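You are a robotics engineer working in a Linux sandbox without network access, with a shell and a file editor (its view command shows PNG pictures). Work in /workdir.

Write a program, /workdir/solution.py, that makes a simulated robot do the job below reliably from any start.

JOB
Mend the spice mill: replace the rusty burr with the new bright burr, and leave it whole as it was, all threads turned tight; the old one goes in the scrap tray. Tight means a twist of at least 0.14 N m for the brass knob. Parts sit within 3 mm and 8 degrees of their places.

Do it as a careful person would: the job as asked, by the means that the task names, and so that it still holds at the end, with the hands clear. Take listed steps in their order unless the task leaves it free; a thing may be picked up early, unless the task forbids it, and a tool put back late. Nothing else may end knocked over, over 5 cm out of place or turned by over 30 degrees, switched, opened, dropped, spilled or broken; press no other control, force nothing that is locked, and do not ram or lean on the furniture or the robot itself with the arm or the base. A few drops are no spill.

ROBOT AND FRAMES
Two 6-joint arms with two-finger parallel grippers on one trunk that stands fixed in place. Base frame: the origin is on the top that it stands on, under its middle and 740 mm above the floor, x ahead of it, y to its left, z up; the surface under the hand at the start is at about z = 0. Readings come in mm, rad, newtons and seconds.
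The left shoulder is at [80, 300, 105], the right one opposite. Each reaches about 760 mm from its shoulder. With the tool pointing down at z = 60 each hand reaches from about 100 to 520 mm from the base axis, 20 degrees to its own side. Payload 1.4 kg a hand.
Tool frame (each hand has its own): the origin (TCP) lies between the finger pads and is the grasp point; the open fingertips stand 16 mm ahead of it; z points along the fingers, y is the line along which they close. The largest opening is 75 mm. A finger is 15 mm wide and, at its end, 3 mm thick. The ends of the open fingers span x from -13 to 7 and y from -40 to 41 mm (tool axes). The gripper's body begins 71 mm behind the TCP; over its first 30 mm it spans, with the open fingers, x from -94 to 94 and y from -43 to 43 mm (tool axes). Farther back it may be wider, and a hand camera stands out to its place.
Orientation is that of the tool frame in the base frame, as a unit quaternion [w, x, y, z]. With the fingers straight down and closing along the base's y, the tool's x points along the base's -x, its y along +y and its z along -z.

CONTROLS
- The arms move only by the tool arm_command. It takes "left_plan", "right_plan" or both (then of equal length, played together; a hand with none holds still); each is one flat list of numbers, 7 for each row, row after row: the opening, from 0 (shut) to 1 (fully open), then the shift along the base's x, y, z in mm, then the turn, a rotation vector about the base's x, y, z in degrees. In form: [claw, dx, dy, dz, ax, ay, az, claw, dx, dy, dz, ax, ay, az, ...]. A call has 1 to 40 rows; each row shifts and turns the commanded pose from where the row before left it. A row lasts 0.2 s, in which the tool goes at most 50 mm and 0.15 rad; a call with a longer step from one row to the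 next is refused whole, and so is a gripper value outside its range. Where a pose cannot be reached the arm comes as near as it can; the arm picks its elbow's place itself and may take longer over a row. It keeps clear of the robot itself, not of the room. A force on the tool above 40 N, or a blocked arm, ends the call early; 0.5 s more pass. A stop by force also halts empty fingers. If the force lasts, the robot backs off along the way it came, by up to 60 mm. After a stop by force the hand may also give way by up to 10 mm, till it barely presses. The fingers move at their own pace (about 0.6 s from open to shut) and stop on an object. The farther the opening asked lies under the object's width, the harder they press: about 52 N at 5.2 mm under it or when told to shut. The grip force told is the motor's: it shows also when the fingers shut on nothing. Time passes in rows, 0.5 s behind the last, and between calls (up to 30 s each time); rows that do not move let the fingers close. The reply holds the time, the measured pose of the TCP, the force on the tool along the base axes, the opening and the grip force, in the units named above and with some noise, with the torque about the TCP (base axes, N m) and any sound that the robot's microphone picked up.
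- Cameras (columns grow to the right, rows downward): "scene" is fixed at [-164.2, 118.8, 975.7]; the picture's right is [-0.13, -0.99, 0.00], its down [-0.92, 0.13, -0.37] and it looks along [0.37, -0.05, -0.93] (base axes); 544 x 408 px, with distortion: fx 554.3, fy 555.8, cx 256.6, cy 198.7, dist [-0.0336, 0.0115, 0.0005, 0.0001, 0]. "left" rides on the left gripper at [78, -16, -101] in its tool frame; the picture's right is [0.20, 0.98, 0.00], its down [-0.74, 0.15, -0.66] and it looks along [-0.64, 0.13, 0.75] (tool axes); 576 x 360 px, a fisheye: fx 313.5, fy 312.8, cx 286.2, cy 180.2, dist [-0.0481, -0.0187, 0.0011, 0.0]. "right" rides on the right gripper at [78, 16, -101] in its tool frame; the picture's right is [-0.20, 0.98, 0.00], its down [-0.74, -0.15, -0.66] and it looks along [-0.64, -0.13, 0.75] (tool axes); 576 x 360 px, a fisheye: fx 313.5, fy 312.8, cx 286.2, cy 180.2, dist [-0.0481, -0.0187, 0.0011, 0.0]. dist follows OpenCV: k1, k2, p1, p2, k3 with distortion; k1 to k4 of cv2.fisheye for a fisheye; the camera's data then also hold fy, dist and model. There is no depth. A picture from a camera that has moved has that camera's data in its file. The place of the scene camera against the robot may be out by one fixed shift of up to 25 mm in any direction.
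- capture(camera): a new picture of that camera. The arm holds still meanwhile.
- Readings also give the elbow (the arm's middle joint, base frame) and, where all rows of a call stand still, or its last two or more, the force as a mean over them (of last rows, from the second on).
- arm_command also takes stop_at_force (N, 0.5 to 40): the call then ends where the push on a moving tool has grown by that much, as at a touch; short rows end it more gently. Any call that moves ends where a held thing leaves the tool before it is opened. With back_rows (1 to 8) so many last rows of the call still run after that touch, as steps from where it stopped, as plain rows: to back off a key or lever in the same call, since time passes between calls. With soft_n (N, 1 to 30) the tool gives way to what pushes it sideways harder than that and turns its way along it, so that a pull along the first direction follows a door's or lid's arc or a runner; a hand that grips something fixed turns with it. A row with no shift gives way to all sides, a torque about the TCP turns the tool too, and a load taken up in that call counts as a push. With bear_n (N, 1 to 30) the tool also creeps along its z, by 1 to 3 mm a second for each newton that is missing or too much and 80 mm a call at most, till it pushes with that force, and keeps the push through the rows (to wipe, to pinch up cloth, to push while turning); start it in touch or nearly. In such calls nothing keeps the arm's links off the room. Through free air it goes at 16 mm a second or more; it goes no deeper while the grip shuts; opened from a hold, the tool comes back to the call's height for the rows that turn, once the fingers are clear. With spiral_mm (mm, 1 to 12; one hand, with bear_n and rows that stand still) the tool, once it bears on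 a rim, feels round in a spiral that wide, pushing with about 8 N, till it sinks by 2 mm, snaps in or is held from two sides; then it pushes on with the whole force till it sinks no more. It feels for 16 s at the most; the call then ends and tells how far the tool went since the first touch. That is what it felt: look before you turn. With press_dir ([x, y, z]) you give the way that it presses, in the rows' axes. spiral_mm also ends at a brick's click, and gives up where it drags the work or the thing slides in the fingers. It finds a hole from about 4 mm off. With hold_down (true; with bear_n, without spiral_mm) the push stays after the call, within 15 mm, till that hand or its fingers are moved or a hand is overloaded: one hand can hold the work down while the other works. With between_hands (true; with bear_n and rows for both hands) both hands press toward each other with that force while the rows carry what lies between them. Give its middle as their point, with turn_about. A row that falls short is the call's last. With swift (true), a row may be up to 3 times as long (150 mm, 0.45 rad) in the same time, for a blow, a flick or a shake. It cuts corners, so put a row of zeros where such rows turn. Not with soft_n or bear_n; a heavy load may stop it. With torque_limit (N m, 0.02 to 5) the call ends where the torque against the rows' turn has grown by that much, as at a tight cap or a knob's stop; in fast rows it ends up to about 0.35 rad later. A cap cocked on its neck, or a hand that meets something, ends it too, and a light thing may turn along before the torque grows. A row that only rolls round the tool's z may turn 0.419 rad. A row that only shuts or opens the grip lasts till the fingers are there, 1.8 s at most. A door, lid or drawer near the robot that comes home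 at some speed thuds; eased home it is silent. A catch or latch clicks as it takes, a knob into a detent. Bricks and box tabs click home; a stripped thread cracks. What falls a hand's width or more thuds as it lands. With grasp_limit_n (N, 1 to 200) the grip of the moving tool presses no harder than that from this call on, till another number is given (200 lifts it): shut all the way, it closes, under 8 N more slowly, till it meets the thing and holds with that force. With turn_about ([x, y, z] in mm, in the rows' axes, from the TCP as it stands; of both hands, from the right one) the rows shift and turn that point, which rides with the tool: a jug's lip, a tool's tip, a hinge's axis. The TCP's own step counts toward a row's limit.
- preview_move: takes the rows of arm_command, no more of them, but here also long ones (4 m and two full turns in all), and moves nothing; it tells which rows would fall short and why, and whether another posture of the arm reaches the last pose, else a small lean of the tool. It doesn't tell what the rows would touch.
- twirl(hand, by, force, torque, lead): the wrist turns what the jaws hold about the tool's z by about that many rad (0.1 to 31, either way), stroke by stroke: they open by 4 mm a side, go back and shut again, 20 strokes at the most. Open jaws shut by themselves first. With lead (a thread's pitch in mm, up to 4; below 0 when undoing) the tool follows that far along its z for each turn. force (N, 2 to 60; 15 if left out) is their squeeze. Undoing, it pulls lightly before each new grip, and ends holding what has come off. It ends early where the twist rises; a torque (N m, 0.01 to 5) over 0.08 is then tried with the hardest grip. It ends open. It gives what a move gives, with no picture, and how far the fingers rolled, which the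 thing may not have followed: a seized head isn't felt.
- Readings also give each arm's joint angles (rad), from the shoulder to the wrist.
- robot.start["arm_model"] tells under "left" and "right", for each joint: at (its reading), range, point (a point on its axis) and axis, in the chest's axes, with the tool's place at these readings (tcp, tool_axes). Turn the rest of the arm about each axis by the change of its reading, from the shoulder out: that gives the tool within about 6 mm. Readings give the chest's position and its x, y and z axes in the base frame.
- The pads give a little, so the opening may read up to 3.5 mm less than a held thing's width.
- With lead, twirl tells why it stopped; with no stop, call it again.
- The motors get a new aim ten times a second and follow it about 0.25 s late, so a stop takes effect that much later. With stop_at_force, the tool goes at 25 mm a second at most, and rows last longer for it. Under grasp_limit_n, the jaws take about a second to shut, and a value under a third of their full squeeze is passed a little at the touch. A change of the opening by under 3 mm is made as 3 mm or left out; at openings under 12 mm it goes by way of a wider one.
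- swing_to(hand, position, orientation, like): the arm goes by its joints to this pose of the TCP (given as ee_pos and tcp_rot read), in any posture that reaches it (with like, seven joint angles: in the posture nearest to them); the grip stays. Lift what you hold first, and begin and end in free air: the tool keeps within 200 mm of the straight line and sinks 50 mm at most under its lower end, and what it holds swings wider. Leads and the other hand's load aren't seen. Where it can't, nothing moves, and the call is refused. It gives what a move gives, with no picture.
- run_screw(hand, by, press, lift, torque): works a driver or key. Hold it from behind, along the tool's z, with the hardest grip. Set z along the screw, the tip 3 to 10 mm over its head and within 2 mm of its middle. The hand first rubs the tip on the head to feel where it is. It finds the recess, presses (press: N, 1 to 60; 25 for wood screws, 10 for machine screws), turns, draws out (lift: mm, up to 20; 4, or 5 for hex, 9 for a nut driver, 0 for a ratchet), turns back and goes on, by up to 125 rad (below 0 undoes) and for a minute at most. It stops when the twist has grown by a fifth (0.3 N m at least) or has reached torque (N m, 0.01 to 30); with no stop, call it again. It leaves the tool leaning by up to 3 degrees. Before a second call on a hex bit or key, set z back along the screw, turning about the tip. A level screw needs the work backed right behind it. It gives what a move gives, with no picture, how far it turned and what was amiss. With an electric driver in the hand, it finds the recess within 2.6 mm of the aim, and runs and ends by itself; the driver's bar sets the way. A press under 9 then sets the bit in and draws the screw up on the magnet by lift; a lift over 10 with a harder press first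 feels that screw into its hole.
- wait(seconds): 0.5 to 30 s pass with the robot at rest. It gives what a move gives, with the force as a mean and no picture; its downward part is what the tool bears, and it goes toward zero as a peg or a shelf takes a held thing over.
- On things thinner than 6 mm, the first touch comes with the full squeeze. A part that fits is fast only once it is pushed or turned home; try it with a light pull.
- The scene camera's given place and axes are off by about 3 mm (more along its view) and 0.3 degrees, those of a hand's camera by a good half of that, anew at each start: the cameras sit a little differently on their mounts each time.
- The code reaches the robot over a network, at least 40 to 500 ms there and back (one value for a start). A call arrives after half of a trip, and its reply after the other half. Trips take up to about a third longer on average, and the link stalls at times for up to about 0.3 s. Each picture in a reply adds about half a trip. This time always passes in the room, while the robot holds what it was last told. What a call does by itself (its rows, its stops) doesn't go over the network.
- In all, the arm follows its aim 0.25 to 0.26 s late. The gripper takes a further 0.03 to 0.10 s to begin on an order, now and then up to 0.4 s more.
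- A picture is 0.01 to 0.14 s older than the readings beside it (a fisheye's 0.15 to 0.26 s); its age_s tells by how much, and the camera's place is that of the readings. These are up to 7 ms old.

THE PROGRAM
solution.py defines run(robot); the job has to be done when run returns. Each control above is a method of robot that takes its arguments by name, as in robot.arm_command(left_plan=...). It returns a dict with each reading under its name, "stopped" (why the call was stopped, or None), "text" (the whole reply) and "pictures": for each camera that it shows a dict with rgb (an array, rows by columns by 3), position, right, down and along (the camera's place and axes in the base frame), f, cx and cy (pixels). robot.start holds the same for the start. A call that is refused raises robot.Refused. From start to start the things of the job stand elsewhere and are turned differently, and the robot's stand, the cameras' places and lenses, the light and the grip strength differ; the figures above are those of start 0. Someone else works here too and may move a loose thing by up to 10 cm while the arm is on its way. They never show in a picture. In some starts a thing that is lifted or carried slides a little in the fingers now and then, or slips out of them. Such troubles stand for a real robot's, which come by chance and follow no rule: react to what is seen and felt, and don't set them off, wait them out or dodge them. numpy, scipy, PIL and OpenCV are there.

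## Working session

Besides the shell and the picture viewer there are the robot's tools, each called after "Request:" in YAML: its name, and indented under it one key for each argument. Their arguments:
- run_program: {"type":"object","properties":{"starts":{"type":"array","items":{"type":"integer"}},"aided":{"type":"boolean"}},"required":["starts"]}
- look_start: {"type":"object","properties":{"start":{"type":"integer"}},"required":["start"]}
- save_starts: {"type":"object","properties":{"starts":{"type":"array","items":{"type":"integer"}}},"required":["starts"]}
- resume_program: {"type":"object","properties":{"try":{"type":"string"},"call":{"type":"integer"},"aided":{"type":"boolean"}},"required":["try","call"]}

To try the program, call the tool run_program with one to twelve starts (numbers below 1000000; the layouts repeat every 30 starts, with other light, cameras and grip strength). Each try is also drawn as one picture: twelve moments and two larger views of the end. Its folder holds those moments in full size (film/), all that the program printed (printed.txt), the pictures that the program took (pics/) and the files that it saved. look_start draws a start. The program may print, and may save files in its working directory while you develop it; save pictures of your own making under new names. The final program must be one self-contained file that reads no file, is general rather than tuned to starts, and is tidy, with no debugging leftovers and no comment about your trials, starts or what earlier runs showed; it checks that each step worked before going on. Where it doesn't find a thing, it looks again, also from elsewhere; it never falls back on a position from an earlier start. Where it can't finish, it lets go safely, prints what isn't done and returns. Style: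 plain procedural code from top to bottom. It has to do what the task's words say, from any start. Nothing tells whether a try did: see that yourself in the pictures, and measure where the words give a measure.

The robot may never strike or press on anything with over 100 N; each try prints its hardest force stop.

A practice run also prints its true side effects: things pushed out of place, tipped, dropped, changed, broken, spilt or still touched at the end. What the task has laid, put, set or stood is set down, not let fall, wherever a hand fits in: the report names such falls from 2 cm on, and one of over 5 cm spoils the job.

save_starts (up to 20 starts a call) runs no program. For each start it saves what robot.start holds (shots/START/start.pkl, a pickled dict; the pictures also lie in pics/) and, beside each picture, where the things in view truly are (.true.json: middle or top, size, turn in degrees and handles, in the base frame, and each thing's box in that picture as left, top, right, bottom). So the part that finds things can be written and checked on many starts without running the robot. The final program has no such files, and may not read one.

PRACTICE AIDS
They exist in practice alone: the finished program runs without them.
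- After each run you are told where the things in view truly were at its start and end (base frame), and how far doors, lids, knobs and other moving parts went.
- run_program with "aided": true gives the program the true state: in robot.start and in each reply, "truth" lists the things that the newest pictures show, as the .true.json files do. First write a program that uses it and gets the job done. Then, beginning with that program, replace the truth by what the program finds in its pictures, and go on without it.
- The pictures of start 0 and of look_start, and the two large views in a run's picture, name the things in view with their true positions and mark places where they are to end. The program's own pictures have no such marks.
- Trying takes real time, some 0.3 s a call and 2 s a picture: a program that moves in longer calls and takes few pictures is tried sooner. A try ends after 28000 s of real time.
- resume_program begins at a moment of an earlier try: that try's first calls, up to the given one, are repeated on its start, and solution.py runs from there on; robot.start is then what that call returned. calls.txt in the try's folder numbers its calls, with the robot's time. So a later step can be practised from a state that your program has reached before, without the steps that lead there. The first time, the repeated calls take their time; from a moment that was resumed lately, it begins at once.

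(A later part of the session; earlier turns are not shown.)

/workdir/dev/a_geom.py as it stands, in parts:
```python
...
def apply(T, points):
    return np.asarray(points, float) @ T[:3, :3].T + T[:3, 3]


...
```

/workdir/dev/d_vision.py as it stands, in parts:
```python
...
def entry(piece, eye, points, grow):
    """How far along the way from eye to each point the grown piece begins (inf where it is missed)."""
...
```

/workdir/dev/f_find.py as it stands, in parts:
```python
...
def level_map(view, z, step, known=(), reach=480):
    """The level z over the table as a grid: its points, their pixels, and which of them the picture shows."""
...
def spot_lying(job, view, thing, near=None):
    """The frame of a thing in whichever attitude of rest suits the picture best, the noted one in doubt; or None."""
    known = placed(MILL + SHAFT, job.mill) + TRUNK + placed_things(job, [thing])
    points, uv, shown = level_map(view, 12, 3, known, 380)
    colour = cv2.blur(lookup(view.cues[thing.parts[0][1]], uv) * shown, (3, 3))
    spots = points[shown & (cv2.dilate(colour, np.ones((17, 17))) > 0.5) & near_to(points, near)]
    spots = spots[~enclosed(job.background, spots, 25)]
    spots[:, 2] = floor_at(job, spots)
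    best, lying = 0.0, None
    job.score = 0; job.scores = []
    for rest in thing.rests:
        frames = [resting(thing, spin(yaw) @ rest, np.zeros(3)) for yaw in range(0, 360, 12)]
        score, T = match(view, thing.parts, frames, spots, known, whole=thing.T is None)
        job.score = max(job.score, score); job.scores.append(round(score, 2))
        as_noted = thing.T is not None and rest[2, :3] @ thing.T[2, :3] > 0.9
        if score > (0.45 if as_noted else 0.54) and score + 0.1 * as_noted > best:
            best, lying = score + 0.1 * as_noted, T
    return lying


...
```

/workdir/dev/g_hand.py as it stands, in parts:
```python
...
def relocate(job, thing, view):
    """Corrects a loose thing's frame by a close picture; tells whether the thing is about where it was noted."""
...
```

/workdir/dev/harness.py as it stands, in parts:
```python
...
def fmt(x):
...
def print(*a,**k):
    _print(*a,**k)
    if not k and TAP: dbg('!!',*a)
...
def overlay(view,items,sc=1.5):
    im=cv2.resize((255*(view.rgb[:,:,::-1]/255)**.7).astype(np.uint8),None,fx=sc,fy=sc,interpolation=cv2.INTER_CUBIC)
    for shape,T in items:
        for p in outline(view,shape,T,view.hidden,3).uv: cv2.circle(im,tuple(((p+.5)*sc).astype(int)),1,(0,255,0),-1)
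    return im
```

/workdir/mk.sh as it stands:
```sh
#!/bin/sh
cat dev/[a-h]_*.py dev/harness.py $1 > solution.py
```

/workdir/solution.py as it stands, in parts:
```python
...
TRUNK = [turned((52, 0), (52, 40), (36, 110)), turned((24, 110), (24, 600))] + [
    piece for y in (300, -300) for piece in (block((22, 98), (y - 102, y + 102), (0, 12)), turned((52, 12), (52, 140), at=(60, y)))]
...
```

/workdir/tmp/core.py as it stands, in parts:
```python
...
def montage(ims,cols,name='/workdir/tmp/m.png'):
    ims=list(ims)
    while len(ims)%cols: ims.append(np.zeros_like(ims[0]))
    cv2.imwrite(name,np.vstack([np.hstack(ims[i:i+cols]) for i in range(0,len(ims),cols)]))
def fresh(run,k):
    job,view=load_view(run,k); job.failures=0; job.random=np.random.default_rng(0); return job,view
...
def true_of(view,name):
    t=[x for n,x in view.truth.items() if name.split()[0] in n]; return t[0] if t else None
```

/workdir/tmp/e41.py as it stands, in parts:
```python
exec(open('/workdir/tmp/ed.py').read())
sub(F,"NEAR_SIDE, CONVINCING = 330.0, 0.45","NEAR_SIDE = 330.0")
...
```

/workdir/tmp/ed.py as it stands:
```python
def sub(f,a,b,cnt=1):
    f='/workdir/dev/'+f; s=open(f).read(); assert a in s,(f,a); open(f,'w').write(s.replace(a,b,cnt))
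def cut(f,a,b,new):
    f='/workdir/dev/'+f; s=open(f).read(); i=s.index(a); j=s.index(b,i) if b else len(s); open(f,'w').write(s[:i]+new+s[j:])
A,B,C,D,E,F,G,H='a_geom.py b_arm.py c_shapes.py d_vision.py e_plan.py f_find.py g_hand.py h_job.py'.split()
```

Request:
run_program:
  starts: [350,351,352,353,354,355,356,357,358,359,362,365]
  aided: true

```text
start 350: the program ran to its end; ended at 1013 s after 386 calls; force stops 0; side effects: none; picture: runs/042_start350/film.png
truly, at the start (base frame, mm): bright burr middle [312.0, 240.0, 36.0], turned 52.0 degrees; mill crank middle [185.0, -55.0, 123.0], turned -90.0 degrees; brass knob middle [185.0, -20.0, 124.0], turned -90.0 degrees; rusty burr middle [185.0, -20.0, 78.0], turned -90.0 degrees; scrap tray top [196.0, -136.0, 4.0], turned 9.0 degrees; mill leaflet middle [496.0, -75.0, 133.0], turned -84.0 degrees; scrap tray middle [196.0, -136.0, 13.0], turned 9.0 degrees
truly, at the end (base frame, mm): bright burr middle [185.0, -20.0, 78.0], turned -1.0 degrees; mill crank middle [185.0, -55.0, 123.0], turned -91.0 degrees; brass knob middle [185.0, -20.0, 124.0], turned 156.0 degrees; rusty burr middle [195.0, -134.0, 40.0], turned -51.0 degrees; scrap tray top [196.0, -136.0, 4.0], turned 9.0 degrees; scrap tray middle [196.0, -136.0, 13.0], turned 9.0 degrees; mill leaflet middle [496.0, -75.0, 133.0], turned -84.0 degrees
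INJECT ['knob', 'off', 0, 0, 0]
unscrew_knob: injected drop of the knob
The mill is mended.

start 351: the program ran to its end; ended at 1265 s after 462 calls; force stops 0; side effects: none; picture: runs/042_start351/film.png
truly, at the start (base frame, mm): bright burr middle [121.0, 53.0, 36.0], turned 96.0 degrees; mill crank middle [235.0, -5.0, 123.0], turned -90.0 degrees; brass knob middle [235.0, 30.0, 124.0], turned -90.0 degrees; rusty burr middle [235.0, 30.0, 78.0], turned -90.0 degrees; scrap tray top [240.0, -170.0, 4.0], turned -90.0 degrees; scrap tray middle [240.0, -170.0, 13.0], turned -90.0 degrees; mill leaflet middle [533.0, -11.0, 133.0], turned -75.0 degrees
truly, at the end (base frame, mm): bright burr middle [235.0, 30.0, 78.0], turned 89.0 degrees; mill crank middle [234.0, -5.0, 123.0], turned -91.0 degrees; brass knob middle [235.0, 30.0, 124.0], turned -69.0 degrees; rusty burr middle [244.0, -175.0, 40.0], turned -40.0 degrees; scrap tray top [240.0, -172.0, 4.0], turned -89.0 degrees; scrap tray middle [240.0, -172.0, 13.0], turned -89.0 degrees
fit_crank: the crank slipped out of the fingers
INJECT ['crank', 'on', 0, 0, 0]
fit_crank: injected drop of the crank
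The mill is mended.

start 352: the program ran to its end; ended at 1053 s after 423 calls; force stops 0; side effects: none; picture: runs/042_start352/film.png
truly, at the start (base frame, mm): bright burr middle [247.0, 168.0, 36.0], turned -33.0 degrees; mill crank middle [235.0, -5.0, 123.0], turned -90.0 degrees; brass knob middle [235.0, 30.0, 124.0], turned -90.0 degrees; rusty burr middle [235.0, 30.0, 78.0], turned -90.0 degrees; scrap tray top [240.0, -170.0, 4.0], turned -90.0 degrees; scrap tray middle [240.0, -170.0, 13.0], turned -90.0 degrees; mill leaflet middle [607.0, 75.0, 133.0], turned -87.0 degrees
truly, at the end (base frame, mm): bright burr middle [235.0, 30.0, 78.0], turned -89.0 degrees; mill crank middle [236.0, -5.0, 123.0], turned -90.0 degrees; brass knob middle [235.0, 30.0, 124.0], turned -55.0 degrees; rusty burr middle [240.0, -170.0, 40.0], turned -173.0 degrees; scrap tray top [240.0, -170.0, 4.0], turned -90.0 degrees; scrap tray middle [240.0, -170.0, 13.0], turned -90.0 degrees
INJECT ['rusty', 'off', -10, 18, 6]
scrap_rusty_burr: injected drop of the rusty burr
The mill is mended.

start 353: the program ran to its end; ended at 962 s after 395 calls; force stops 0; side effects: none; picture: runs/042_start353/film.png
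truly, at the start (base frame, mm): bright burr middle [116.0, 83.0, 36.0], turned 159.0 degrees; mill crank middle [235.0, -5.0, 123.0], turned -90.0 degrees; brass knob middle [235.0, 30.0, 124.0], turned -90.0 degrees; rusty burr middle [235.0, 30.0, 78.0], turned -90.0 degrees; scrap tray top [271.0, -108.0, 4.0], turned 115.0 degrees; mill leaflet middle [500.0, 129.0, 133.0], turned -101.0 degrees; scrap tray middle [271.0, -108.0, 13.0], turned 115.0 degrees
truly, at the end (base frame, mm): mill crank middle [236.0, -5.0, 123.0], turned -89.0 degrees; brass knob middle [235.0, 30.0, 124.0], turned -71.0 degrees; rusty burr middle [275.0, -108.0, 40.0], turned -31.0 degrees; scrap tray top [271.0, -108.0, 4.0], turned 115.0 degrees; scrap tray middle [271.0, -108.0, 13.0], turned 115.0 degrees; mill leaflet middle [500.0, 129.0, 133.0], turned -101.0 degrees
INJECT ['knob', 'off', 10, 22, 10]
unscrew_knob: injected drop of the knob
The mill is mended.

start 354: the program ran to its end; ended at 1102 s after 419 calls; force stops 0; side effects: none; picture: runs/042_start354/film.png
truly, at the start (base frame, mm): bright burr middle [340.0, 133.0, 36.0], turned 100.0 degrees; mill crank middle [235.0, -5.0, 123.0], turned -90.0 degrees; brass knob middle [235.0, 30.0, 124.0], turned -90.0 degrees; rusty burr middle [235.0, 30.0, 78.0], turned -90.0 degrees; scrap tray top [285.0, -91.0, 4.0], turned -58.0 degrees; mill leaflet middle [543.0, 163.0, 133.0], turned -82.0 degrees; scrap tray middle [285.0, -91.0, 13.0], turned -58.0 degrees
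truly, at the end (base frame, mm): bright burr middle [235.0, 30.0, 78.0], turned 90.0 degrees; mill crank middle [235.0, -5.0, 123.0], turned -90.0 degrees; brass knob middle [235.0, 30.0, 124.0], turned -179.0 degrees; rusty burr middle [291.0, -98.0, 40.0], turned -147.0 degrees; scrap tray top [287.0, -90.0, 4.0], turned -58.0 degrees; scrap tray middle [287.0, -90.0, 13.0], turned -58.0 degrees; mill leaflet middle [543.0, 163.0, 133.0], turned -82.0 degrees
INJECT ['crank', 'off', 0, 0, 0]
take_off_crank: injected drop of the crank
The mill is mended.

start 355: the program ran to its end; ended at 980 s after 395 calls; force stops 0; side effects: none; picture: runs/042_start355/film.png
truly, at the start (base frame, mm): bright burr middle [160.0, 93.0, 36.0], turned -67.0 degrees; mill crank middle [235.0, 45.0, 123.0], turned -90.0 degrees; brass knob middle [235.0, 80.0, 124.0], turned -90.0 degrees; rusty burr middle [235.0, 80.0, 78.0], turned -90.0 degrees; scrap tray top [167.0, -41.0, 4.0], turned 120.0 degrees; mill leaflet middle [539.0, -40.0, 133.0], turned -81.0 degrees; scrap tray middle [167.0, -41.0, 13.0], turned 120.0 degrees
truly, at the end (base frame, mm): 
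INJECT ['knob', 'on', -20, 8, 0]
fit_knob: injected drop of the knob
fit_knob: the left arm was stopped on its way
fit_knob: the fingers did not close on the knob
fit_knob: no hand can get at the knob where it lies
fit_knob: no hand can get at the knob where it lies
fit_knob: no hand can get at the knob where it lies
fit_knob: no hand can get at the knob where it lies
fit_knob: no hand can get at the knob where it lies
Not done: fit_knob, inspect_mill, inspect_tray

start 356: the program ran to its end; ended at 1194 s after 420 calls; force stops 0; side effects: none; picture: runs/042_start356/film.png
truly, at the start (base frame, mm): bright burr middle [333.0, 8.0, 36.0], turned -116.0 degrees; mill crank middle [235.0, -5.0, 123.0], turned -90.0 degrees; brass knob middle [235.0, 30.0, 124.0], turned -90.0 degrees; rusty burr middle [235.0, 30.0, 78.0], turned -90.0 degrees; scrap tray top [240.0, -170.0, 4.0], turned -90.0 degrees; scrap tray middle [240.0, -170.0, 13.0], turned -90.0 degrees; mill leaflet middle [577.0, 24.0, 133.0], turned -104.0 degrees
truly, at the end (base frame, mm): bright burr middle [235.0, 30.0, 78.0], turned -92.0 degrees; mill crank middle [235.0, -5.0, 123.0], turned -92.0 degrees; brass knob middle [235.0, 30.0, 124.0], turned -152.0 degrees; rusty burr middle [237.0, -170.0, 40.0], turned -36.0 degrees; scrap tray top [240.0, -170.0, 4.0], turned -90.0 degrees; scrap tray middle [240.0, -170.0, 13.0], turned -90.0 degrees
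INJECT ['crank', 'mid', 0, 0, 0, 14]
take_off_crank: injected drop of the crank
The mill is mended.

start 357: the program ran to its end; ended at 2256 s after 698 calls; force stops 0; side effects: none; picture: runs/042_start357/film.png
truly, at the start (base frame, mm): bright burr middle [205.0, 184.0, 36.0], turned -99.0 degrees; mill crank middle [235.0, 45.0, 123.0], turned -90.0 degrees; brass knob middle [235.0, 80.0, 124.0], turned -90.0 degrees; rusty burr middle [235.0, 80.0, 78.0], turned -90.0 degrees; scrap tray top [207.0, -37.0, 4.0], turned -24.0 degrees; mill leaflet middle [574.0, 27.0, 133.0], turned -78.0 degrees; scrap tray middle [207.0, -37.0, 13.0], turned -24.0 degrees
truly, at the end (base frame, mm): bright burr middle [235.0, 80.0, 78.0], turned -91.0 degrees; mill crank middle [235.0, 45.0, 123.0], turned -91.0 degrees; rusty burr middle [204.0, -36.0, 40.0], turned -96.0 degrees; scrap tray top [207.0, -37.0, 4.0], turned -23.0 degrees; scrap tray middle [207.0, -37.0, 13.0], turned -23.0 degrees
INJECT ['knob', 'on', 0, 0, 0]
fit_knob: injected drop of the knob
fit_knob: the knob cannot be found
fit_knob: the knob cannot be found
fit_knob: the knob cannot be found
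fit_knob: the knob cannot be found
fit_knob: the knob cannot be found
fit_knob: the knob cannot be found
fit_knob: the knob cannot be found
Not done: fit_knob, inspect_mill, inspect_tray

start 358: the program ran to its end; ended at 1272 s after 441 calls; force stops 0; side effects: none; picture: runs/042_start358/film.png
truly, at the start (base frame, mm): bright burr middle [222.0, 210.0, 36.0], turned -130.0 degrees; mill crank middle [185.0, 45.0, 123.0], turned -90.0 degrees; brass knob middle [185.0, 80.0, 124.0], turned -90.0 degrees; rusty burr middle [185.0, 80.0, 78.0], turned -90.0 degrees; scrap tray top [190.0, -120.0, 4.0], turned -90.0 degrees; mill leaflet middle [522.0, 184.0, 133.0], turned -89.0 degrees; scrap tray middle [190.0, -120.0, 13.0], turned -90.0 degrees
truly, at the end (base frame, mm): bright burr middle [185.0, 81.0, 78.0], turned -89.0 degrees; mill crank middle [186.0, 46.0, 123.0], turned -89.0 degrees; brass knob middle [185.0, 80.0, 124.0], turned -62.0 degrees; rusty burr middle [193.0, -121.0, 40.0], turned -41.0 degrees; scrap tray top [193.0, -121.0, 4.0], turned -92.0 degrees; scrap tray middle [193.0, -121.0, 13.0], turned -92.0 degrees; mill leaflet middle [522.0, 184.0, 133.0], turned -89.0 degrees
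INJECT ['crank', 'off', -12, 20, 8]
take_off_crank: injected drop of the crank
The mill is mended.

start 359: the program ran to its end; ended at 1308 s after 497 calls; force stops 0; side effects: none; picture: runs/042_start359/film.png
truly, at the start (base frame, mm): bright burr middle [44.0, 130.0, 36.0], turned 74.0 degrees; mill crank middle [235.0, -5.0, 123.0], turned -90.0 degrees; brass knob middle [235.0, 30.0, 124.0], turned -90.0 degrees; rusty burr middle [235.0, 30.0, 78.0], turned -90.0 degrees; scrap tray top [240.0, -170.0, 4.0], turned -90.0 degrees; mill leaflet middle [564.0, 155.0, 133.0], turned -75.0 degrees; scrap tray middle [240.0, -170.0, 13.0], turned -90.0 degrees
truly, at the end (base frame, mm): bright burr middle [235.0, 30.0, 78.0], turned 1.0 degrees; mill crank middle [236.0, -5.0, 123.0], turned -89.0 degrees; brass knob middle [235.0, 30.0, 124.0], turned -171.0 degrees; rusty burr middle [243.0, -169.0, 40.0], turned -38.0 degrees; scrap tray top [240.0, -170.0, 4.0], turned -90.0 degrees; scrap tray middle [240.0, -170.0, 13.0], turned -90.0 degrees; mill leaflet middle [564.0, 155.0, 133.0], turned -75.0 degrees
INJECT ['bright', 'on', 0, 0, 0]
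fit_burr: injected drop of the bright burr
The mill is mended.

start 362: the program ran to its end; ended at 1135 s after 455 calls; force stops 0; side effects: none; picture: runs/042_start362/film.png
truly, at the start (base frame, mm): bright burr middle [112.0, 4.0, 36.0], turned 27.0 degrees; mill crank middle [235.0, -5.0, 123.0], turned -90.0 degrees; brass knob middle [235.0, 30.0, 124.0], turned -90.0 degrees; rusty burr middle [235.0, 30.0, 78.0], turned -90.0 degrees; scrap tray top [255.0, -110.0, 4.0], turned -92.0 degrees; mill leaflet middle [571.0, 170.0, 133.0], turned -97.0 degrees; scrap tray middle [255.0, -110.0, 13.0], turned -92.0 degrees
truly, at the end (base frame, mm): bright burr middle [235.0, 30.0, 78.0], turned 0.0 degrees; mill crank middle [235.0, -5.0, 123.0], turned -91.0 degrees; brass knob middle [235.0, 30.0, 124.0], turned -67.0 degrees; rusty burr middle [257.0, -107.0, 40.0], turned 15.0 degrees; scrap tray top [255.0, -110.0, 4.0], turned -92.0 degrees; scrap tray middle [255.0, -110.0, 13.0], turned -92.0 degrees; mill leaflet middle [571.0, 170.0, 133.0], turned -97.0 degrees
INJECT ['rusty', 'off', 0, 0, 0]
scrap_rusty_burr: injected drop of the rusty burr
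The mill is mended.

start 365: the program ran to its end; ended at 1142 s after 455 calls; force stops 0; side effects: none; picture: runs/042_start365/film.png
truly, at the start (base frame, mm): bright burr middle [77.0, 105.0, 36.0], turned -23.0 degrees; mill crank middle [235.0, 95.0, 123.0], turned -90.0 degrees; brass knob middle [235.0, 130.0, 124.0], turned -90.0 degrees; rusty burr middle [235.0, 130.0, 78.0], turned -90.0 degrees; scrap tray top [267.0, 6.0, 4.0], turned 174.0 degrees; mill leaflet middle [603.0, 150.0, 133.0], turned -95.0 degrees; scrap tray middle [267.0, 6.0, 13.0], turned 174.0 degrees
truly, at the end (base frame, mm): bright burr middle [235.0, 130.0, 78.0], turned 0.0 degrees; mill crank middle [236.0, 95.0, 123.0], turned -90.0 degrees; brass knob middle [235.0, 130.0, 124.0], turned -117.0 degrees; rusty burr middle [265.0, 7.0, 40.0], turned -159.0 degrees; scrap tray middle [267.0, 6.0, 13.0], turned 174.0 degrees; grooved post middle [260.0, -780.0, 76.0], turned -90.0 degrees; grooved post middle [320.0, -780.0, 76.0], turned -90.0 degrees
INJECT ['knob', 'off', -18, 12, 5]
unscrew_knob: injected drop of the knob
take_off_crank: the crank slipped out of the fingers
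fit_knob: the knob slipped out of the fingers
The mill is mended.
```

```bash
cd /workdir; sed -n '/== fit_knob/,$p' runs/042_start355/dbg.txt | cut -c1-190 | head -70; echo ------; sed -n '/== fit_knob/,$p' runs/042_start357/dbg.txt | cut -c1-190 | head -40; cat tmp/c23.py
```

```text
== fit_knob at call 234
#235 choose_grasp(knob () (0) <lambda> (left)) = left c0.3 [260 220  15] [-24.3  -0. ] TRUE [266.0, 221.0, 10.0] y-126.0 t0
#235 t538 > take(knob left c0.3 [260 220  15] [-24.3  -0. ])
  #238 spot_lying(view36 knob [259.7  220.21   8.59]) = <268.0 221.0 -1.0 y7.9 t0.7> TRUE [266.0, 221.0, 10.0] y-126.0 t0 score 0.91 [0.91 0.74 0.62 0.64]
 #238 relocate(knob view36) = True TRUE [266.0, 221.0, 10.0] y-126.0 t0
#245 < take = True TRUE [267.0, 222.0, 10.0] y-128.0 t1
#246 t556 > start_thread(left)
 #248 in_hand_look(left view37) = fit<-3.2 -0.0 -11.0 y33.8 t2.4> s0.85 n254 
!! INJECT ['knob', 'on', -20, 8, 0]
   dropped TRUE [53.0, 41.0, 10.0] y30.0 t180
 #251 start_thread TROUBLE injected drop of the knob
!! fit_knob: injected drop of the knob
#251 t567 > put_in_order()
#254 t574 > find(knob)
 #263 spot_on_shaft(knob (view40 view41)) = None TRUE [53.0, 41.0, 10.0] y30.0 t180 score 0.38 
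 #263 spot_in_mill(knob (view38 view39 view40 view41)) = None TRUE [53.0, 41.0, 10.0] y30.0 t180 score 0.00 []
 #265 spot_lying(view42 knob None) = <52.0 39.7 21.1 y-177.5 t178.6> TRUE [53.0, 41.0, 10.0] y30.0 t180 score 0.72 [0.52 0.58 0.55 0.72]
 #267 spot_lying(view43 knob [52.24 39.57  0.  ]) = <53.4 39.5 20.3 y-131.9 t179.3> TRUE [53.0, 41.0, 10.0] y30.0 t180 score 0.76 [0.7  0.71 0.64 0.76]
#267 t616 > rearrange(knob)
 #268 choose_grasp(knob () (44 38 32 -34) rights) = left c4.8 [59 46 17] [-126.7   44. ] TRUE [53.0, 41.0, 10.0] y30.0 t180
 #268 t616 > take(knob left c4.8 [59 46 17] [-126.7   44. ])
   #271 spot_lying(view44 knob [53.41 39.4  10.  ]) = None TRUE [53.0, 41.0, 10.0] y30.0 t180 score 0.50 [0.39 0.5  0.48 0.35]
  #271 relocate(knob view44) = False TRUE [53.0, 41.0, 10.0] y30.0 t180
 #271 < take = False TRUE [53.0, 41.0, 10.0] y30.0 t180
#271 t628 > find(knob)
 #274 spot_lying(view45 knob None) = <57.0 35.5 4.2 y101.6 t46.6> TRUE [53.0, 41.0, 10.0] y30.0 t180 score 0.61 [0.58 0.61 0.61 0.38]
 #276 spot_lying(view46 knob [55.31 43.28  0.  ]) = <53.5 42.9 21.2 y-154.1 t179.0> TRUE [53.0, 41.0, 10.0] y30.0 t180 score 0.75 [0.6  0.56 0.55 0.75]
#276 t640 > rearrange(knob)
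 #277 choose_grasp(knob () (44 38 32 -34) rights) = left c4.2 [60 49 17] [-138.2   44. ] TRUE [53.0, 41.0, 10.0] y30.0 t180
 #277 t640 > take(knob left c4.2 [60 49 17] [-138.2   44. ])
   #280 spot_lying(view47 knob [53.62 43.01 10.  ]) = None TRUE [53.0, 41.0, 10.0] y30.0 t180 score 0.52 [0.48 0.52 0.48 0.3 ]
  #280 relocate(knob view47) = False TRUE [53.0, 41.0, 10.0] y30.0 t180
 #280 < take = False TRUE [53.0, 41.0, 10.0] y30.0 t180
#280 t648 > find(knob)
 #283 spot_lying(view48 knob None) = <54.9 40.9 22.0 y-168.5 t178.2> TRUE [53.0, 41.0, 10.0] y30.0 t180 score 0.79 [0.56 0.56 0.55 0.79]
 #285 spot_lying(view49 knob [55.25 41.09  0.  ]) = <53.1 38.8 19.4 y-144.4 t179.4> TRUE [53.0, 41.0, 10.0] y30.0 t180 score 0.79 [0.64 0.65 0.6  0.79]
#285 t669 > rearrange(knob)
 #286 choose_grasp(knob () (44 38 32 -34) rights) = left c4.1 [59 45 17] [-135.1   44. ] TRUE [53.0, 41.0, 10.0] y30.0 t180
 #286 t669 > take(knob left c4.1 [59 45 17] [-135.1   44. ])
   #289 spot_lying(view50 knob [53.17 38.77 10.  ]) = None TRUE [53.0, 41.0, 10.0] y30.0 t180 score 0.45 [0.39 0.45 0.44 0.37]
  #289 relocate(knob view50) = False TRUE [53.0, 41.0, 10.0] y30.0 t180
 #289 < take = False TRUE [53.0, 41.0, 10.0] y30.0 t180
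#289 t679 > find(knob)
 #292 spot_lying(view51 knob None) = <55.0 41.5 22.0 y-167.5 t178.1> TRUE [53.0, 41.0, 10.0] y30.0 t180 score 0.80 [0.59 0.58 0.57 0.8 ]
 #294 spot_lying(view52 knob [55.34 41.75  0.  ]) = <55.7 39.6 23.2 y-131.9 t178.9> TRUE [53.0, 41.0, 10.0] y30.0 t180 score 0.76 [0.48 0.56 0.56 0.76]
#294 t692 > rearrange(knob)
 #295 choose_grasp(knob () (44 38 32 -34) rights) = left c4.3 [62 46 17] [-136.5   44. ] TRUE [53.0, 41.0, 10.0] y30.0 t180
 #295 t692 > take(knob left c4.3 [62 46 17] [-136.5   44. ])
   #298 spot_lying(view53 knob [55.92 39.74 10.  ]) = None TRUE [53.0, 41.0, 10.0] y30.0 t180 score 0.52 [0.49 0.52 0.46 0.29]
  #298 relocate(knob view53) = False TRUE [53.0, 41.0, 10.0] y30.0 t180
 #298 < take = False TRUE [53.0, 41.0, 10.0] y30.0 t180
#298 t701 > find(knob)
 #301 spot_lying(view54 knob None) = <55.3 42.3 22.4 y-155.0 t178.7> TRUE [53.0, 41.0, 10.0] y30.0 t180 score 0.84 [0.62 0.64 0.64 0.84]
 #303 spot_lying(view55 knob [55.44 42.56  0.  ]) = <54.8 41.3 20.2 y178.5 t179.8> TRUE [53.0, 41.0, 10.0] y30.0 t180 score 0.76 [0.67 0.65 0.64 0.76]
#303 t718 > rearrange(knob)
 #305 choose_grasp(knob () (44 38 32 -34) rights) = left c4.7 [60 48 17] [-127.   44.] TRUE [53.0, 41.0, 10.0] y30.0 t180
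 #305 t718 > take(knob left c4.7 [60 48 17] [-127.   44.])
   #308 spot_lying(view56 knob [54.8 41.3 10. ]) = None TRUE [53.0, 41.0, 10.0] y30.0 t180 score 0.49 [0.41 0.49 0.44 0.33]
  #308 relocate(knob view56) = False TRUE [53.0, 41.0, 10.0] y30.0 t180
 #308 < take = False TRUE [53.0, 41.0, 10.0] y30.0 t180
#308 t730 > find(knob)
 #311 spot_lying(view57 knob None) = <54.9 41.2 22.4 y-144.8 t178.8> TRUE [53.0, 41.0, 10.0] y30.0 t180 score 0.84 [0.62 0.67 0.66 0.84]
 #313 spot_lying(view58 knob [54.87 41.48  0.  ]) = <56.4 40.3 21.9 y-144.4 t179.9> TRUE [53.0, 41.0, 10.0] y30.0 t180 score 0.74 [0.58 0.61 0.59 0.74]
#313 t744 > rearrange(knob)
 #314 choose_grasp(knob () (44 38 32 -34) rights) = left c3.7 [62 47 17] [-129.6   44. ] TRUE [53.0, 41.0, 10.0] y30.0 t180
 #314 t744 > take(knob left c3.7 [62 47 17] [-129.6   44. ])
   #317 spot_lying(view59 knob [56.4  40.29 10.  ]) = None TRUE [53.0, 41.0, 10.0] y30.0 t180 score 0.50 [0.5  0.46 0.43 0.37]
  #317 relocate(knob view59) = False TRUE [53.0, 41.0, 10.0] y30.0 t180
 #317 < take = False TRUE [53.0, 41.0, 10.0] y30.0 t180
#317 t753 > find(knob)
------
== fit_knob at call 227
#231 choose_grasp(knob () (0) <lambda> (left)) = left c0.6 [336 169  13] [-55.  -0.] TRUE [339.0, 177.0, 10.0] y-156.0 t0
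#231 t597 > take(knob left c0.6 [336 169  13] [-55.  -0.])
  #234 spot_lying(view36 knob [336.29 169.09   6.99]) = None TRUE [258.0, 185.0, 10.0] y-150.0 t0 score 0.00 [0. 0. 0. 0.]
 #234 relocate(knob view36) = False TRUE [258.0, 185.0, 10.0] y-150.0 t0
#234 < take = False TRUE [258.0, 185.0, 10.0] y-150.0 t0
#234 t608 > find(knob)
 #237 spot_lying(view37 knob None) = <256.2 180.5 -2.4 y37.0 t1.4> TRUE [258.0, 185.0, 10.0] y-150.0 t0 score 0.84 [0.84 0.72 0.56 0.56]
 #239 spot_lying(view38 knob [256.36 180.66   0.  ]) = <260.2 180.3 -2.2 y13.5 t0.6> TRUE [258.0, 185.0, 10.0] y-150.0 t0 score 0.82 [0.82 0.75 0.59 0.68]
#242 choose_grasp(knob () (0) <lambda> (left)) = left c3.5 [260 180  16] [34.8 -0. ] TRUE [258.0, 185.0, 10.0] y-150.0 t0
#242 t622 > take(knob left c3.5 [260 180  16] [34.8 -0. ])
  #245 spot_lying(view39 knob [260.19 180.17  10.  ]) = <259.0 180.0 -2.5 y51.2 t0.9> TRUE [258.0, 185.0, 10.0] y-150.0 t0 score 0.92 [0.92 0.7  0.61 0.67]
 #245 relocate(knob view39) = True TRUE [258.0, 185.0, 10.0] y-150.0 t0
#250 < take = True TRUE [258.0, 186.0, 10.0] y-150.0 t0
#251 t642 > start_thread(left)
 #253 in_hand_look(left view40) = fit<-1.3 0.1 -9.9 y20.0 t1.7> s0.90 n241 
!! INJECT ['knob', 'on', 0, 0, 0]
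   dropped TRUE [421.0, 604.0, 15.0] y-105.0 t90
 #255 start_thread TROUBLE injected drop of the knob
!! fit_knob: injected drop of the knob
#255 t651 > put_in_order()
#258 t659 > find(knob)
 #267 spot_on_shaft(knob (view43 view44)) = None TRUE [443.0, 684.0, 14.0] y-100.0 t87 score 0.32 
 #267 spot_in_mill(knob (view41 view42 view43 view44)) = None TRUE [443.0, 684.0, 14.0] y-100.0 t87 score 0.00 []
 #269 spot_lying(view45 knob None) = None TRUE [443.0, 684.0, 14.0] y-100.0 t87 score 0.00 [0. 0. 0. 0.]
 #271 spot_lying(view46 knob None) = None TRUE [443.0, 684.0, 14.0] y-100.0 t87 score 0.00 [0. 0. 0. 0.]
 #273 spot_lying(view47 knob None) = None TRUE [443.0, 684.0, 14.0] y-100.0 t87 score 0.00 [0. 0. 0. 0.]
 #275 spot_lying(view48 knob None) = None TRUE [443.0, 684.0, 14.0] y-100.0 t87 score 0.00 [0. 0. 0. 0.]
 #278 spot_lying(view49 knob None) = None TRUE [443.0, 684.0, 14.0] y-100.0 t87 score 0.00 [0. 0. 0. 0.]
 #281 spot_lying(view50 knob None) = None TRUE [443.0, 684.0, 14.0] y-100.0 t87 score 0.00 [0. 0. 0. 0.]
 #283 spot_lying(view51 knob None) = None TRUE [443.0, 684.0, 14.0] y-100.0 t87 score 0.00 [0. 0. 0. 0.]
 #287 spot_lying(view52 knob None) = None TRUE [443.0, 684.0, 14.0] y-100.0 t87 score 0.00 [0. 0. 0. 0.]
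 #289 spot_lying(view53 knob None) = None TRUE [443.0, 684.0, 14.0] y-100.0 t87 score 0.00 [0. 0. 0. 0.]
 #292 spot_lying(view54 knob None) = None TRUE [443.0, 684.0, 14.0] y-100.0 t87 score 0.00 [0. 0. 0. 0.]
 #294 spot_lying(view55 knob None) = None TRUE [443.0, 684.0, 14.0] y-100.0 t87 score 0.00 [0. 0. 0. 0.]
 #297 spot_lying(view56 knob None) = None TRUE [443.0, 684.0, 14.0] y-100.0 t87 score 0.00 [0. 0. 0. 0.]
 #300 spot_lying(view57 knob None) = None TRUE [443.0, 684.0, 14.0] y-100.0 t87 score 0.00 [0. 0. 0. 0.]
 #303 spot_lying(view58 knob None) = None TRUE [443.0, 684.0, 14.0] y-100.0 t87 score 0.00 [0. 0. 0. 0.]
 #305 spot_lying(view59 knob None) = None TRUE [443.0, 684.0, 14.0] y-100.0 t87 score 0.00 [0. 0. 0. 0.]
 #307 spot_lying(view60 knob None) = None TRUE [443.0, 684.0, 14.0] y-100.0 t87 score 0.00 [0. 0. 0. 0.]
# c23.py run name views... : crops round the true place
exec(open('/workdir/tmp/core.py').read())
def crop(run,name,k,half=75,sc=1.6):
    job,v=fresh(run,k); t=true_of(v,name); m=true_of(v,'mill crank')
    uv=pixels(v,np.array([t['centre']]))[0].astype(int).clip(0,(575,359))
    im=np.pad((255*(v.rgb[:,:,::-1]/255)**.7).astype(np.uint8),((half,half),(half,half),(0,0)))[uv[1]:uv[1]+2*half,uv[0]:uv[0]+2*half]
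    im=cv2.resize(im,None,fx=sc,fy=sc,interpolation=cv2.INTER_CUBIC); cv2.putText(im,f'{run[-3:]}:{k}',(2,14),0,.5,(0,255,0)); return im
if __name__=='__main__':
    IM=[]
    for a in sys.argv[1:]:
        run,name,ks=a.split(':'); IM+=[crop(run,name,int(k)) for k in ks.split(',')]
    montage(IM,5)
```

```bash
cd /workdir; cat > tmp/c31.py <<'EOF'
exec(open('/workdir/tmp/core.py').read())
run=sys.argv[1]; IM=[]
for k in map(int,sys.argv[2:]):
    job,v=fresh(run,k); IM.append(overlay(v,[(TRUNK,np.eye(4))]+[(t.shape,t.T) for t in vars(job.things).values() if t.T is not None],1.1))
montage(IM,2)
EOF
python3 tmp/c31.py 042_start355 43 44 47 49; sed -n '/== fit_knob/,$p' runs/042_start355/dbg.txt | cut -c1-170 | sed -n '70,200p' | grep -v spot_lying | tail -42
```

```text
 #392 rearrange TROUBLE no hand can get at the knob where it lies
!! fit_knob: no hand can get at the knob where it lies
#392 t968 > put_in_order()
#395 choose_grasp(knob () (0) <lambda> (left)) = None TRUE [48.0, 37.0, 10.0] y15.0 t180
#395 t980 > rearrange(knob)
 #395 choose_grasp(knob () (0 15 -15 30) <lambda>) = None TRUE [48.0, 37.0, 10.0] y15.0 t180
 #395 choose_grasp(knob () (0 15 -15 30) <lambda>) = None TRUE [48.0, 37.0, 10.0] y15.0 t180
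 #395 t980 > shove(knob)
  #395 shove TROUBLE no hand can get at the knob where it lies
 #395 rearrange TROUBLE no hand can get at the knob where it lies
!! fit_knob: no hand can get at the knob where it lies
#395 t980 > put_in_order()
#395 choose_grasp(knob () (0) <lambda> (left)) = None TRUE [48.0, 37.0, 10.0] y15.0 t180
#395 t980 > rearrange(knob)
 #395 choose_grasp(knob () (0 15 -15 30) <lambda>) = None TRUE [48.0, 37.0, 10.0] y15.0 t180
 #395 choose_grasp(knob () (0 15 -15 30) <lambda>) = None TRUE [48.0, 37.0, 10.0] y15.0 t180
 #395 t980 > shove(knob)
  #395 shove TROUBLE no hand can get at the knob where it lies
 #395 rearrange TROUBLE no hand can get at the knob where it lies
!! fit_knob: no hand can get at the knob where it lies
#395 t980 > put_in_order()
#395 choose_grasp(knob () (0) <lambda> (left)) = None TRUE [48.0, 37.0, 10.0] y15.0 t180
#395 t980 > rearrange(knob)
 #395 choose_grasp(knob () (0 15 -15 30) <lambda>) = None TRUE [48.0, 37.0, 10.0] y15.0 t180
 #395 choose_grasp(knob () (0 15 -15 30) <lambda>) = None TRUE [48.0, 37.0, 10.0] y15.0 t180
 #395 t980 > shove(knob)
  #395 shove TROUBLE no hand can get at the knob where it lies
 #395 rearrange TROUBLE no hand can get at the knob where it lies
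!! fit_knob: no hand can get at the knob where it lies
#395 t980 > put_in_order()
#395 choose_grasp(knob () (0) <lambda> (left)) = None TRUE [48.0, 37.0, 10.0] y15.0 t180
#395 t980 > rearrange(knob)
 #395 choose_grasp(knob () (0 15 -15 30) <lambda>) = None TRUE [48.0, 37.0, 10.0] y15.0 t180
 #395 choose_grasp(knob () (0 15 -15 30) <lambda>) = None TRUE [48.0, 37.0, 10.0] y15.0 t180
 #395 t980 > shove(knob)
  #395 shove TROUBLE no hand can get at the knob where it lies
 #395 rearrange TROUBLE no hand can get at the knob where it lies
!! fit_knob: no hand can get at the knob where it lies
== put_in_order at call 395
#395 t980 > put_in_order()
!! Not done: fit_knob, inspect_mill, inspect_tray
END 395 979.8 cpu 148.544877341
```

View /workdir/tmp/m.png

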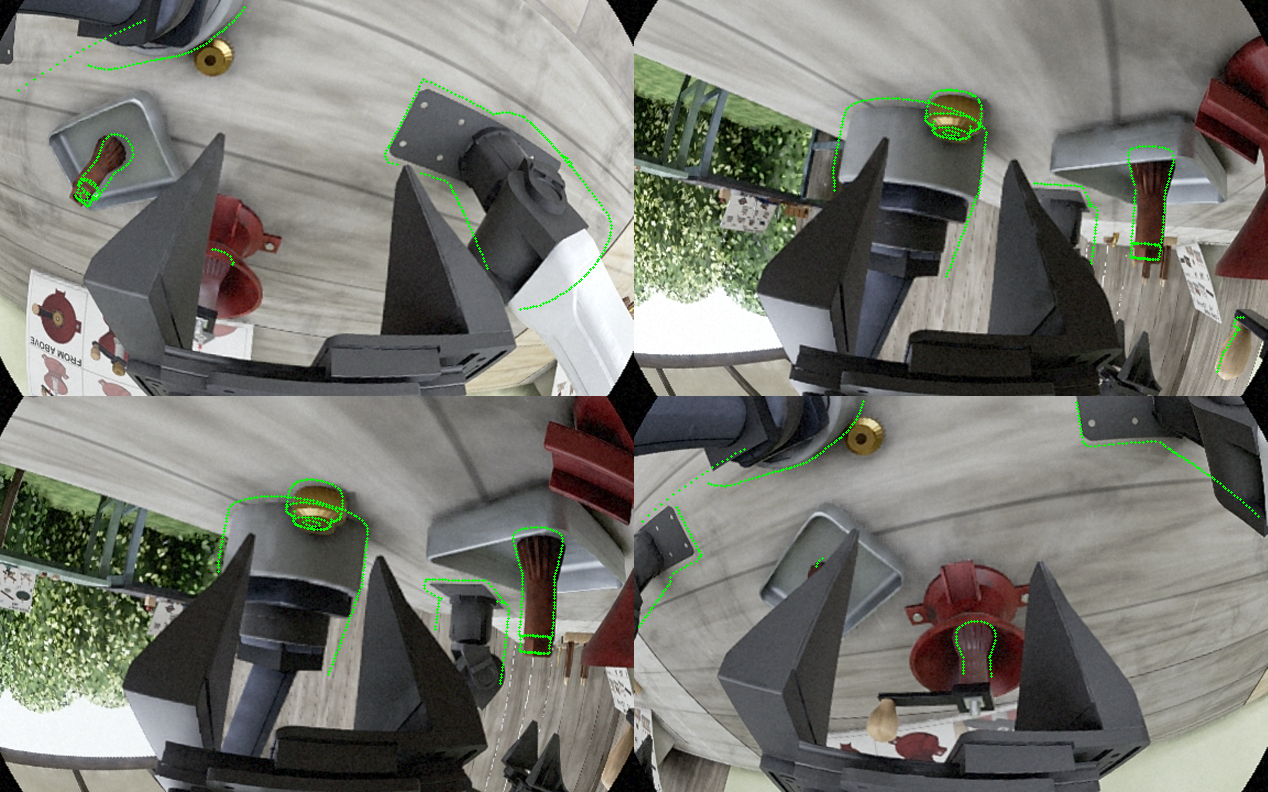

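```bash
cd /workdir; cat > tmp/e42.py <<'EOF'
exec(open('/workdir/tmp/ed.py').read())
sub(F,'''    points, uv, shown = level_map(view, 12, 3, known, 380)
''','''    if thing.T is not None:
        known = [piece for piece in known
                 if np.mean(entry(piece, view.camera[:3, 3], apply(thing.T, thing.points), 0.0) < 1) > 0.1]
    points, uv, shown = level_map(view, 12, 3, known, 380)
''')
EOF
python3 tmp/e42.py; cat > tmp/c32.py <<'EOF'
exec(open('/workdir/tmp/core.py').read())
for a in sys.argv[1:]:
    run,name,ks=a.split(':')
    for k in map(int,ks.split(',')):
        job,v=fresh(run,k); th=getattr(job.things,name); t=true_of(v,name); noted=th.T
        r=relocate(job,th,v); print(run,k,name,fmt(noted),r,fmt(th.T),np.array(job.scores),t['centre'],t['tilt'])
EOF
python3 tmp/c32.py 042_start355:knob:36,44,47,50,53,56,59; grep -h "relocate.*False" runs/04[0-2]_*/dbg.txt | wc -l;  grep -B1 "relocate.*False" runs/04[0-2]_*/dbg.txt | grep spot_lying | grep -v 042_start355 | cut -c1-200
```

```text
042_start355 36 knob <259.7 220.2 -1.4 y36.4 t0.0> True <268.1 220.9 -1.2 y7.9 t0.0> [0.91 0.74 0.62 0.64] [266.0, 221.0, 10.0] 0
042_start355 44 knob <53.4 39.4 20.0 y-131.9 t180.0> True <53.3 36.8 21.4 y-133.1 t180.0> [0.58 0.52 0.51 0.81] [53.0, 41.0, 10.0] 180
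042_start355 47 knob <53.6 43.0 20.0 y-154.1 t180.0> True <53.4 38.7 21.4 y-134.0 t180.0> [0.57 0.54 0.52 0.86] [53.0, 41.0, 10.0] 180
042_start355 50 knob <53.2 38.8 20.0 y-144.4 t180.0> True <53.0 38.7 21.3 y-168.3 t180.0> [0.58 0.54 0.53 0.83] [53.0, 41.0, 10.0] 180
042_start355 53 knob <55.9 39.7 20.0 y-131.9 t180.0> True <53.8 38.4 21.1 y-167.5 t180.0> [0.58 0.54 0.53 0.81] [53.0, 41.0, 10.0] 180
042_start355 56 knob <54.8 41.3 20.0 y178.5 t180.0> True <53.6 37.3 21.6 y-154.3 t180.0> [0.6  0.52 0.53 0.81] [53.0, 41.0, 10.0] 180
042_start355 59 knob <56.4 40.3 20.0 y-144.4 t180.0> True <53.1 37.6 21.4 y-156.2 t180.0> [0.56 0.5  0.54 0.8 ] [53.0, 41.0, 10.0] 180
20
runs/040_start320/dbg.txt-  #218 spot_lying(view32 crank [ 210.16 -380.49   18.1 ]) = None TRUE [297.0, -384.0, 21.0] y145.0 t0 score 0.26 [0.26 0.25 0.24 0.25]
runs/040_start322/dbg.txt-  #217 spot_lying(view32 crank [135.87 123.93  21.26]) = None TRUE [118.0, 50.0, 21.0] y-117.0 t0 score 0.36 [0.36 0.27 0.33 0.27]
runs/041_start326/dbg.txt-   #294 spot_lying(view58 crank [ 221.64 -176.99   17.52]) = None TRUE [229.0, -178.0, 19.0] y103.0 t79 score 0.40 [0.39 0.4  0.36 0.31]
runs/041_start326/dbg.txt-   #303 spot_lying(view61 crank [ 221.16 -176.86   17.66]) = None TRUE [229.0, -178.0, 19.0] y103.0 t79 score 0.40 [0.38 0.4  0.37 0.29]
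runs/041_start326/dbg.txt-   #314 spot_lying(view65 crank [ 220.89 -176.46   18.55]) = None TRUE [229.0, -178.0, 19.0] y103.0 t79 score 0.39 [0.39 0.39 0.34 0.29]
runs/041_start326/dbg.txt-   #329 spot_lying(view70 crank [ 218.82 -175.54   17.94]) = None TRUE [229.0, -178.0, 19.0] y103.0 t79 score 0.43 [0.43 0.34 0.29 0.39]
runs/041_start326/dbg.txt-   #363 spot_lying(view84 crank [ 222.9  -175.75   17.61]) = None TRUE [229.0, -178.0, 19.0] y103.0 t79 score 0.41 [0.41 0.39 0.35 0.3 ]
runs/041_start326/dbg.txt-   #374 spot_lying(view88 crank [ 221.15 -177.18   18.03]) = None TRUE [229.0, -178.0, 19.0] y103.0 t79 score 0.40 [0.4  0.34 0.35 0.28]
runs/041_start326/dbg.txt-   #432 spot_lying(view112 crank [ 222.2  -177.85   17.69]) = None TRUE [229.0, -178.0, 19.0] y103.0 t79 score 0.42 [0.42 0.37 0.34 0.27]
runs/041_start326/dbg.txt-   #535 spot_lying(view144 crank [ 82.2  -98.84  13.75]) = None TRUE [128.0, -78.0, 19.0] y26.0 t79 score 0.36 [0.31 0.36 0.32 0.31]
runs/042_start352/dbg.txt-  #280 spot_lying(view44 crank [355.89  98.    17.47]) = None TRUE [301.0, 134.0, 21.0] y-69.0 t0 score 0.36 [0.31 0.35 0.35 0.3  0.33 0.31 0.36 0.32]
runs/042_start357/dbg.txt-  #234 spot_lying(view36 knob [336.29 169.09   6.99]) = None TRUE [258.0, 185.0, 10.0] y-150.0 t0 score 0.00 [0. 0. 0. 0.]
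```

```bash
cd /workdir; python3 tmp/c32.py 041_start326:crank:58,61,65,70,144; ./mk.sh
```

```text
041_start326 58 crank <200.7 -210.7 18.3 y89.2 t92.0> True <197.6 -195.9 20.0 y89.6 t79.2> [0.38 0.49 0.39 0.42 0.38 0.32 0.4  0.34] [229.0, -178.0, 19.0] 79
041_start326 61 crank <199.7 -210.2 18.3 y88.4 t92.0> True <224.4 -215.8 17.9 y104.9 t79.2> [0.41 0.57 0.42 0.4  0.36 0.35 0.4  0.37] [229.0, -178.0, 19.0] 79
041_start326 65 crank <198.3 -209.0 18.6 y86.3 t92.0> False None [0.39 0.45 0.4  0.37 0.36 0.31 0.36 0.33] [229.0, -178.0, 19.0] 79
041_start326 70 crank <200.3 -210.6 18.4 y93.3 t92.0> False None [0.4  0.45 0.38 0.39 0.39 0.29 0.3  0.37] [229.0, -178.0, 19.0] 79
041_start326 144 crank <73.7 -137.6 13.6 y108.7 t92.0> False None [0.29 0.43 0.38 0.39 0.33 0.35 0.36 0.29] [128.0, -78.0, 19.0] 79
```

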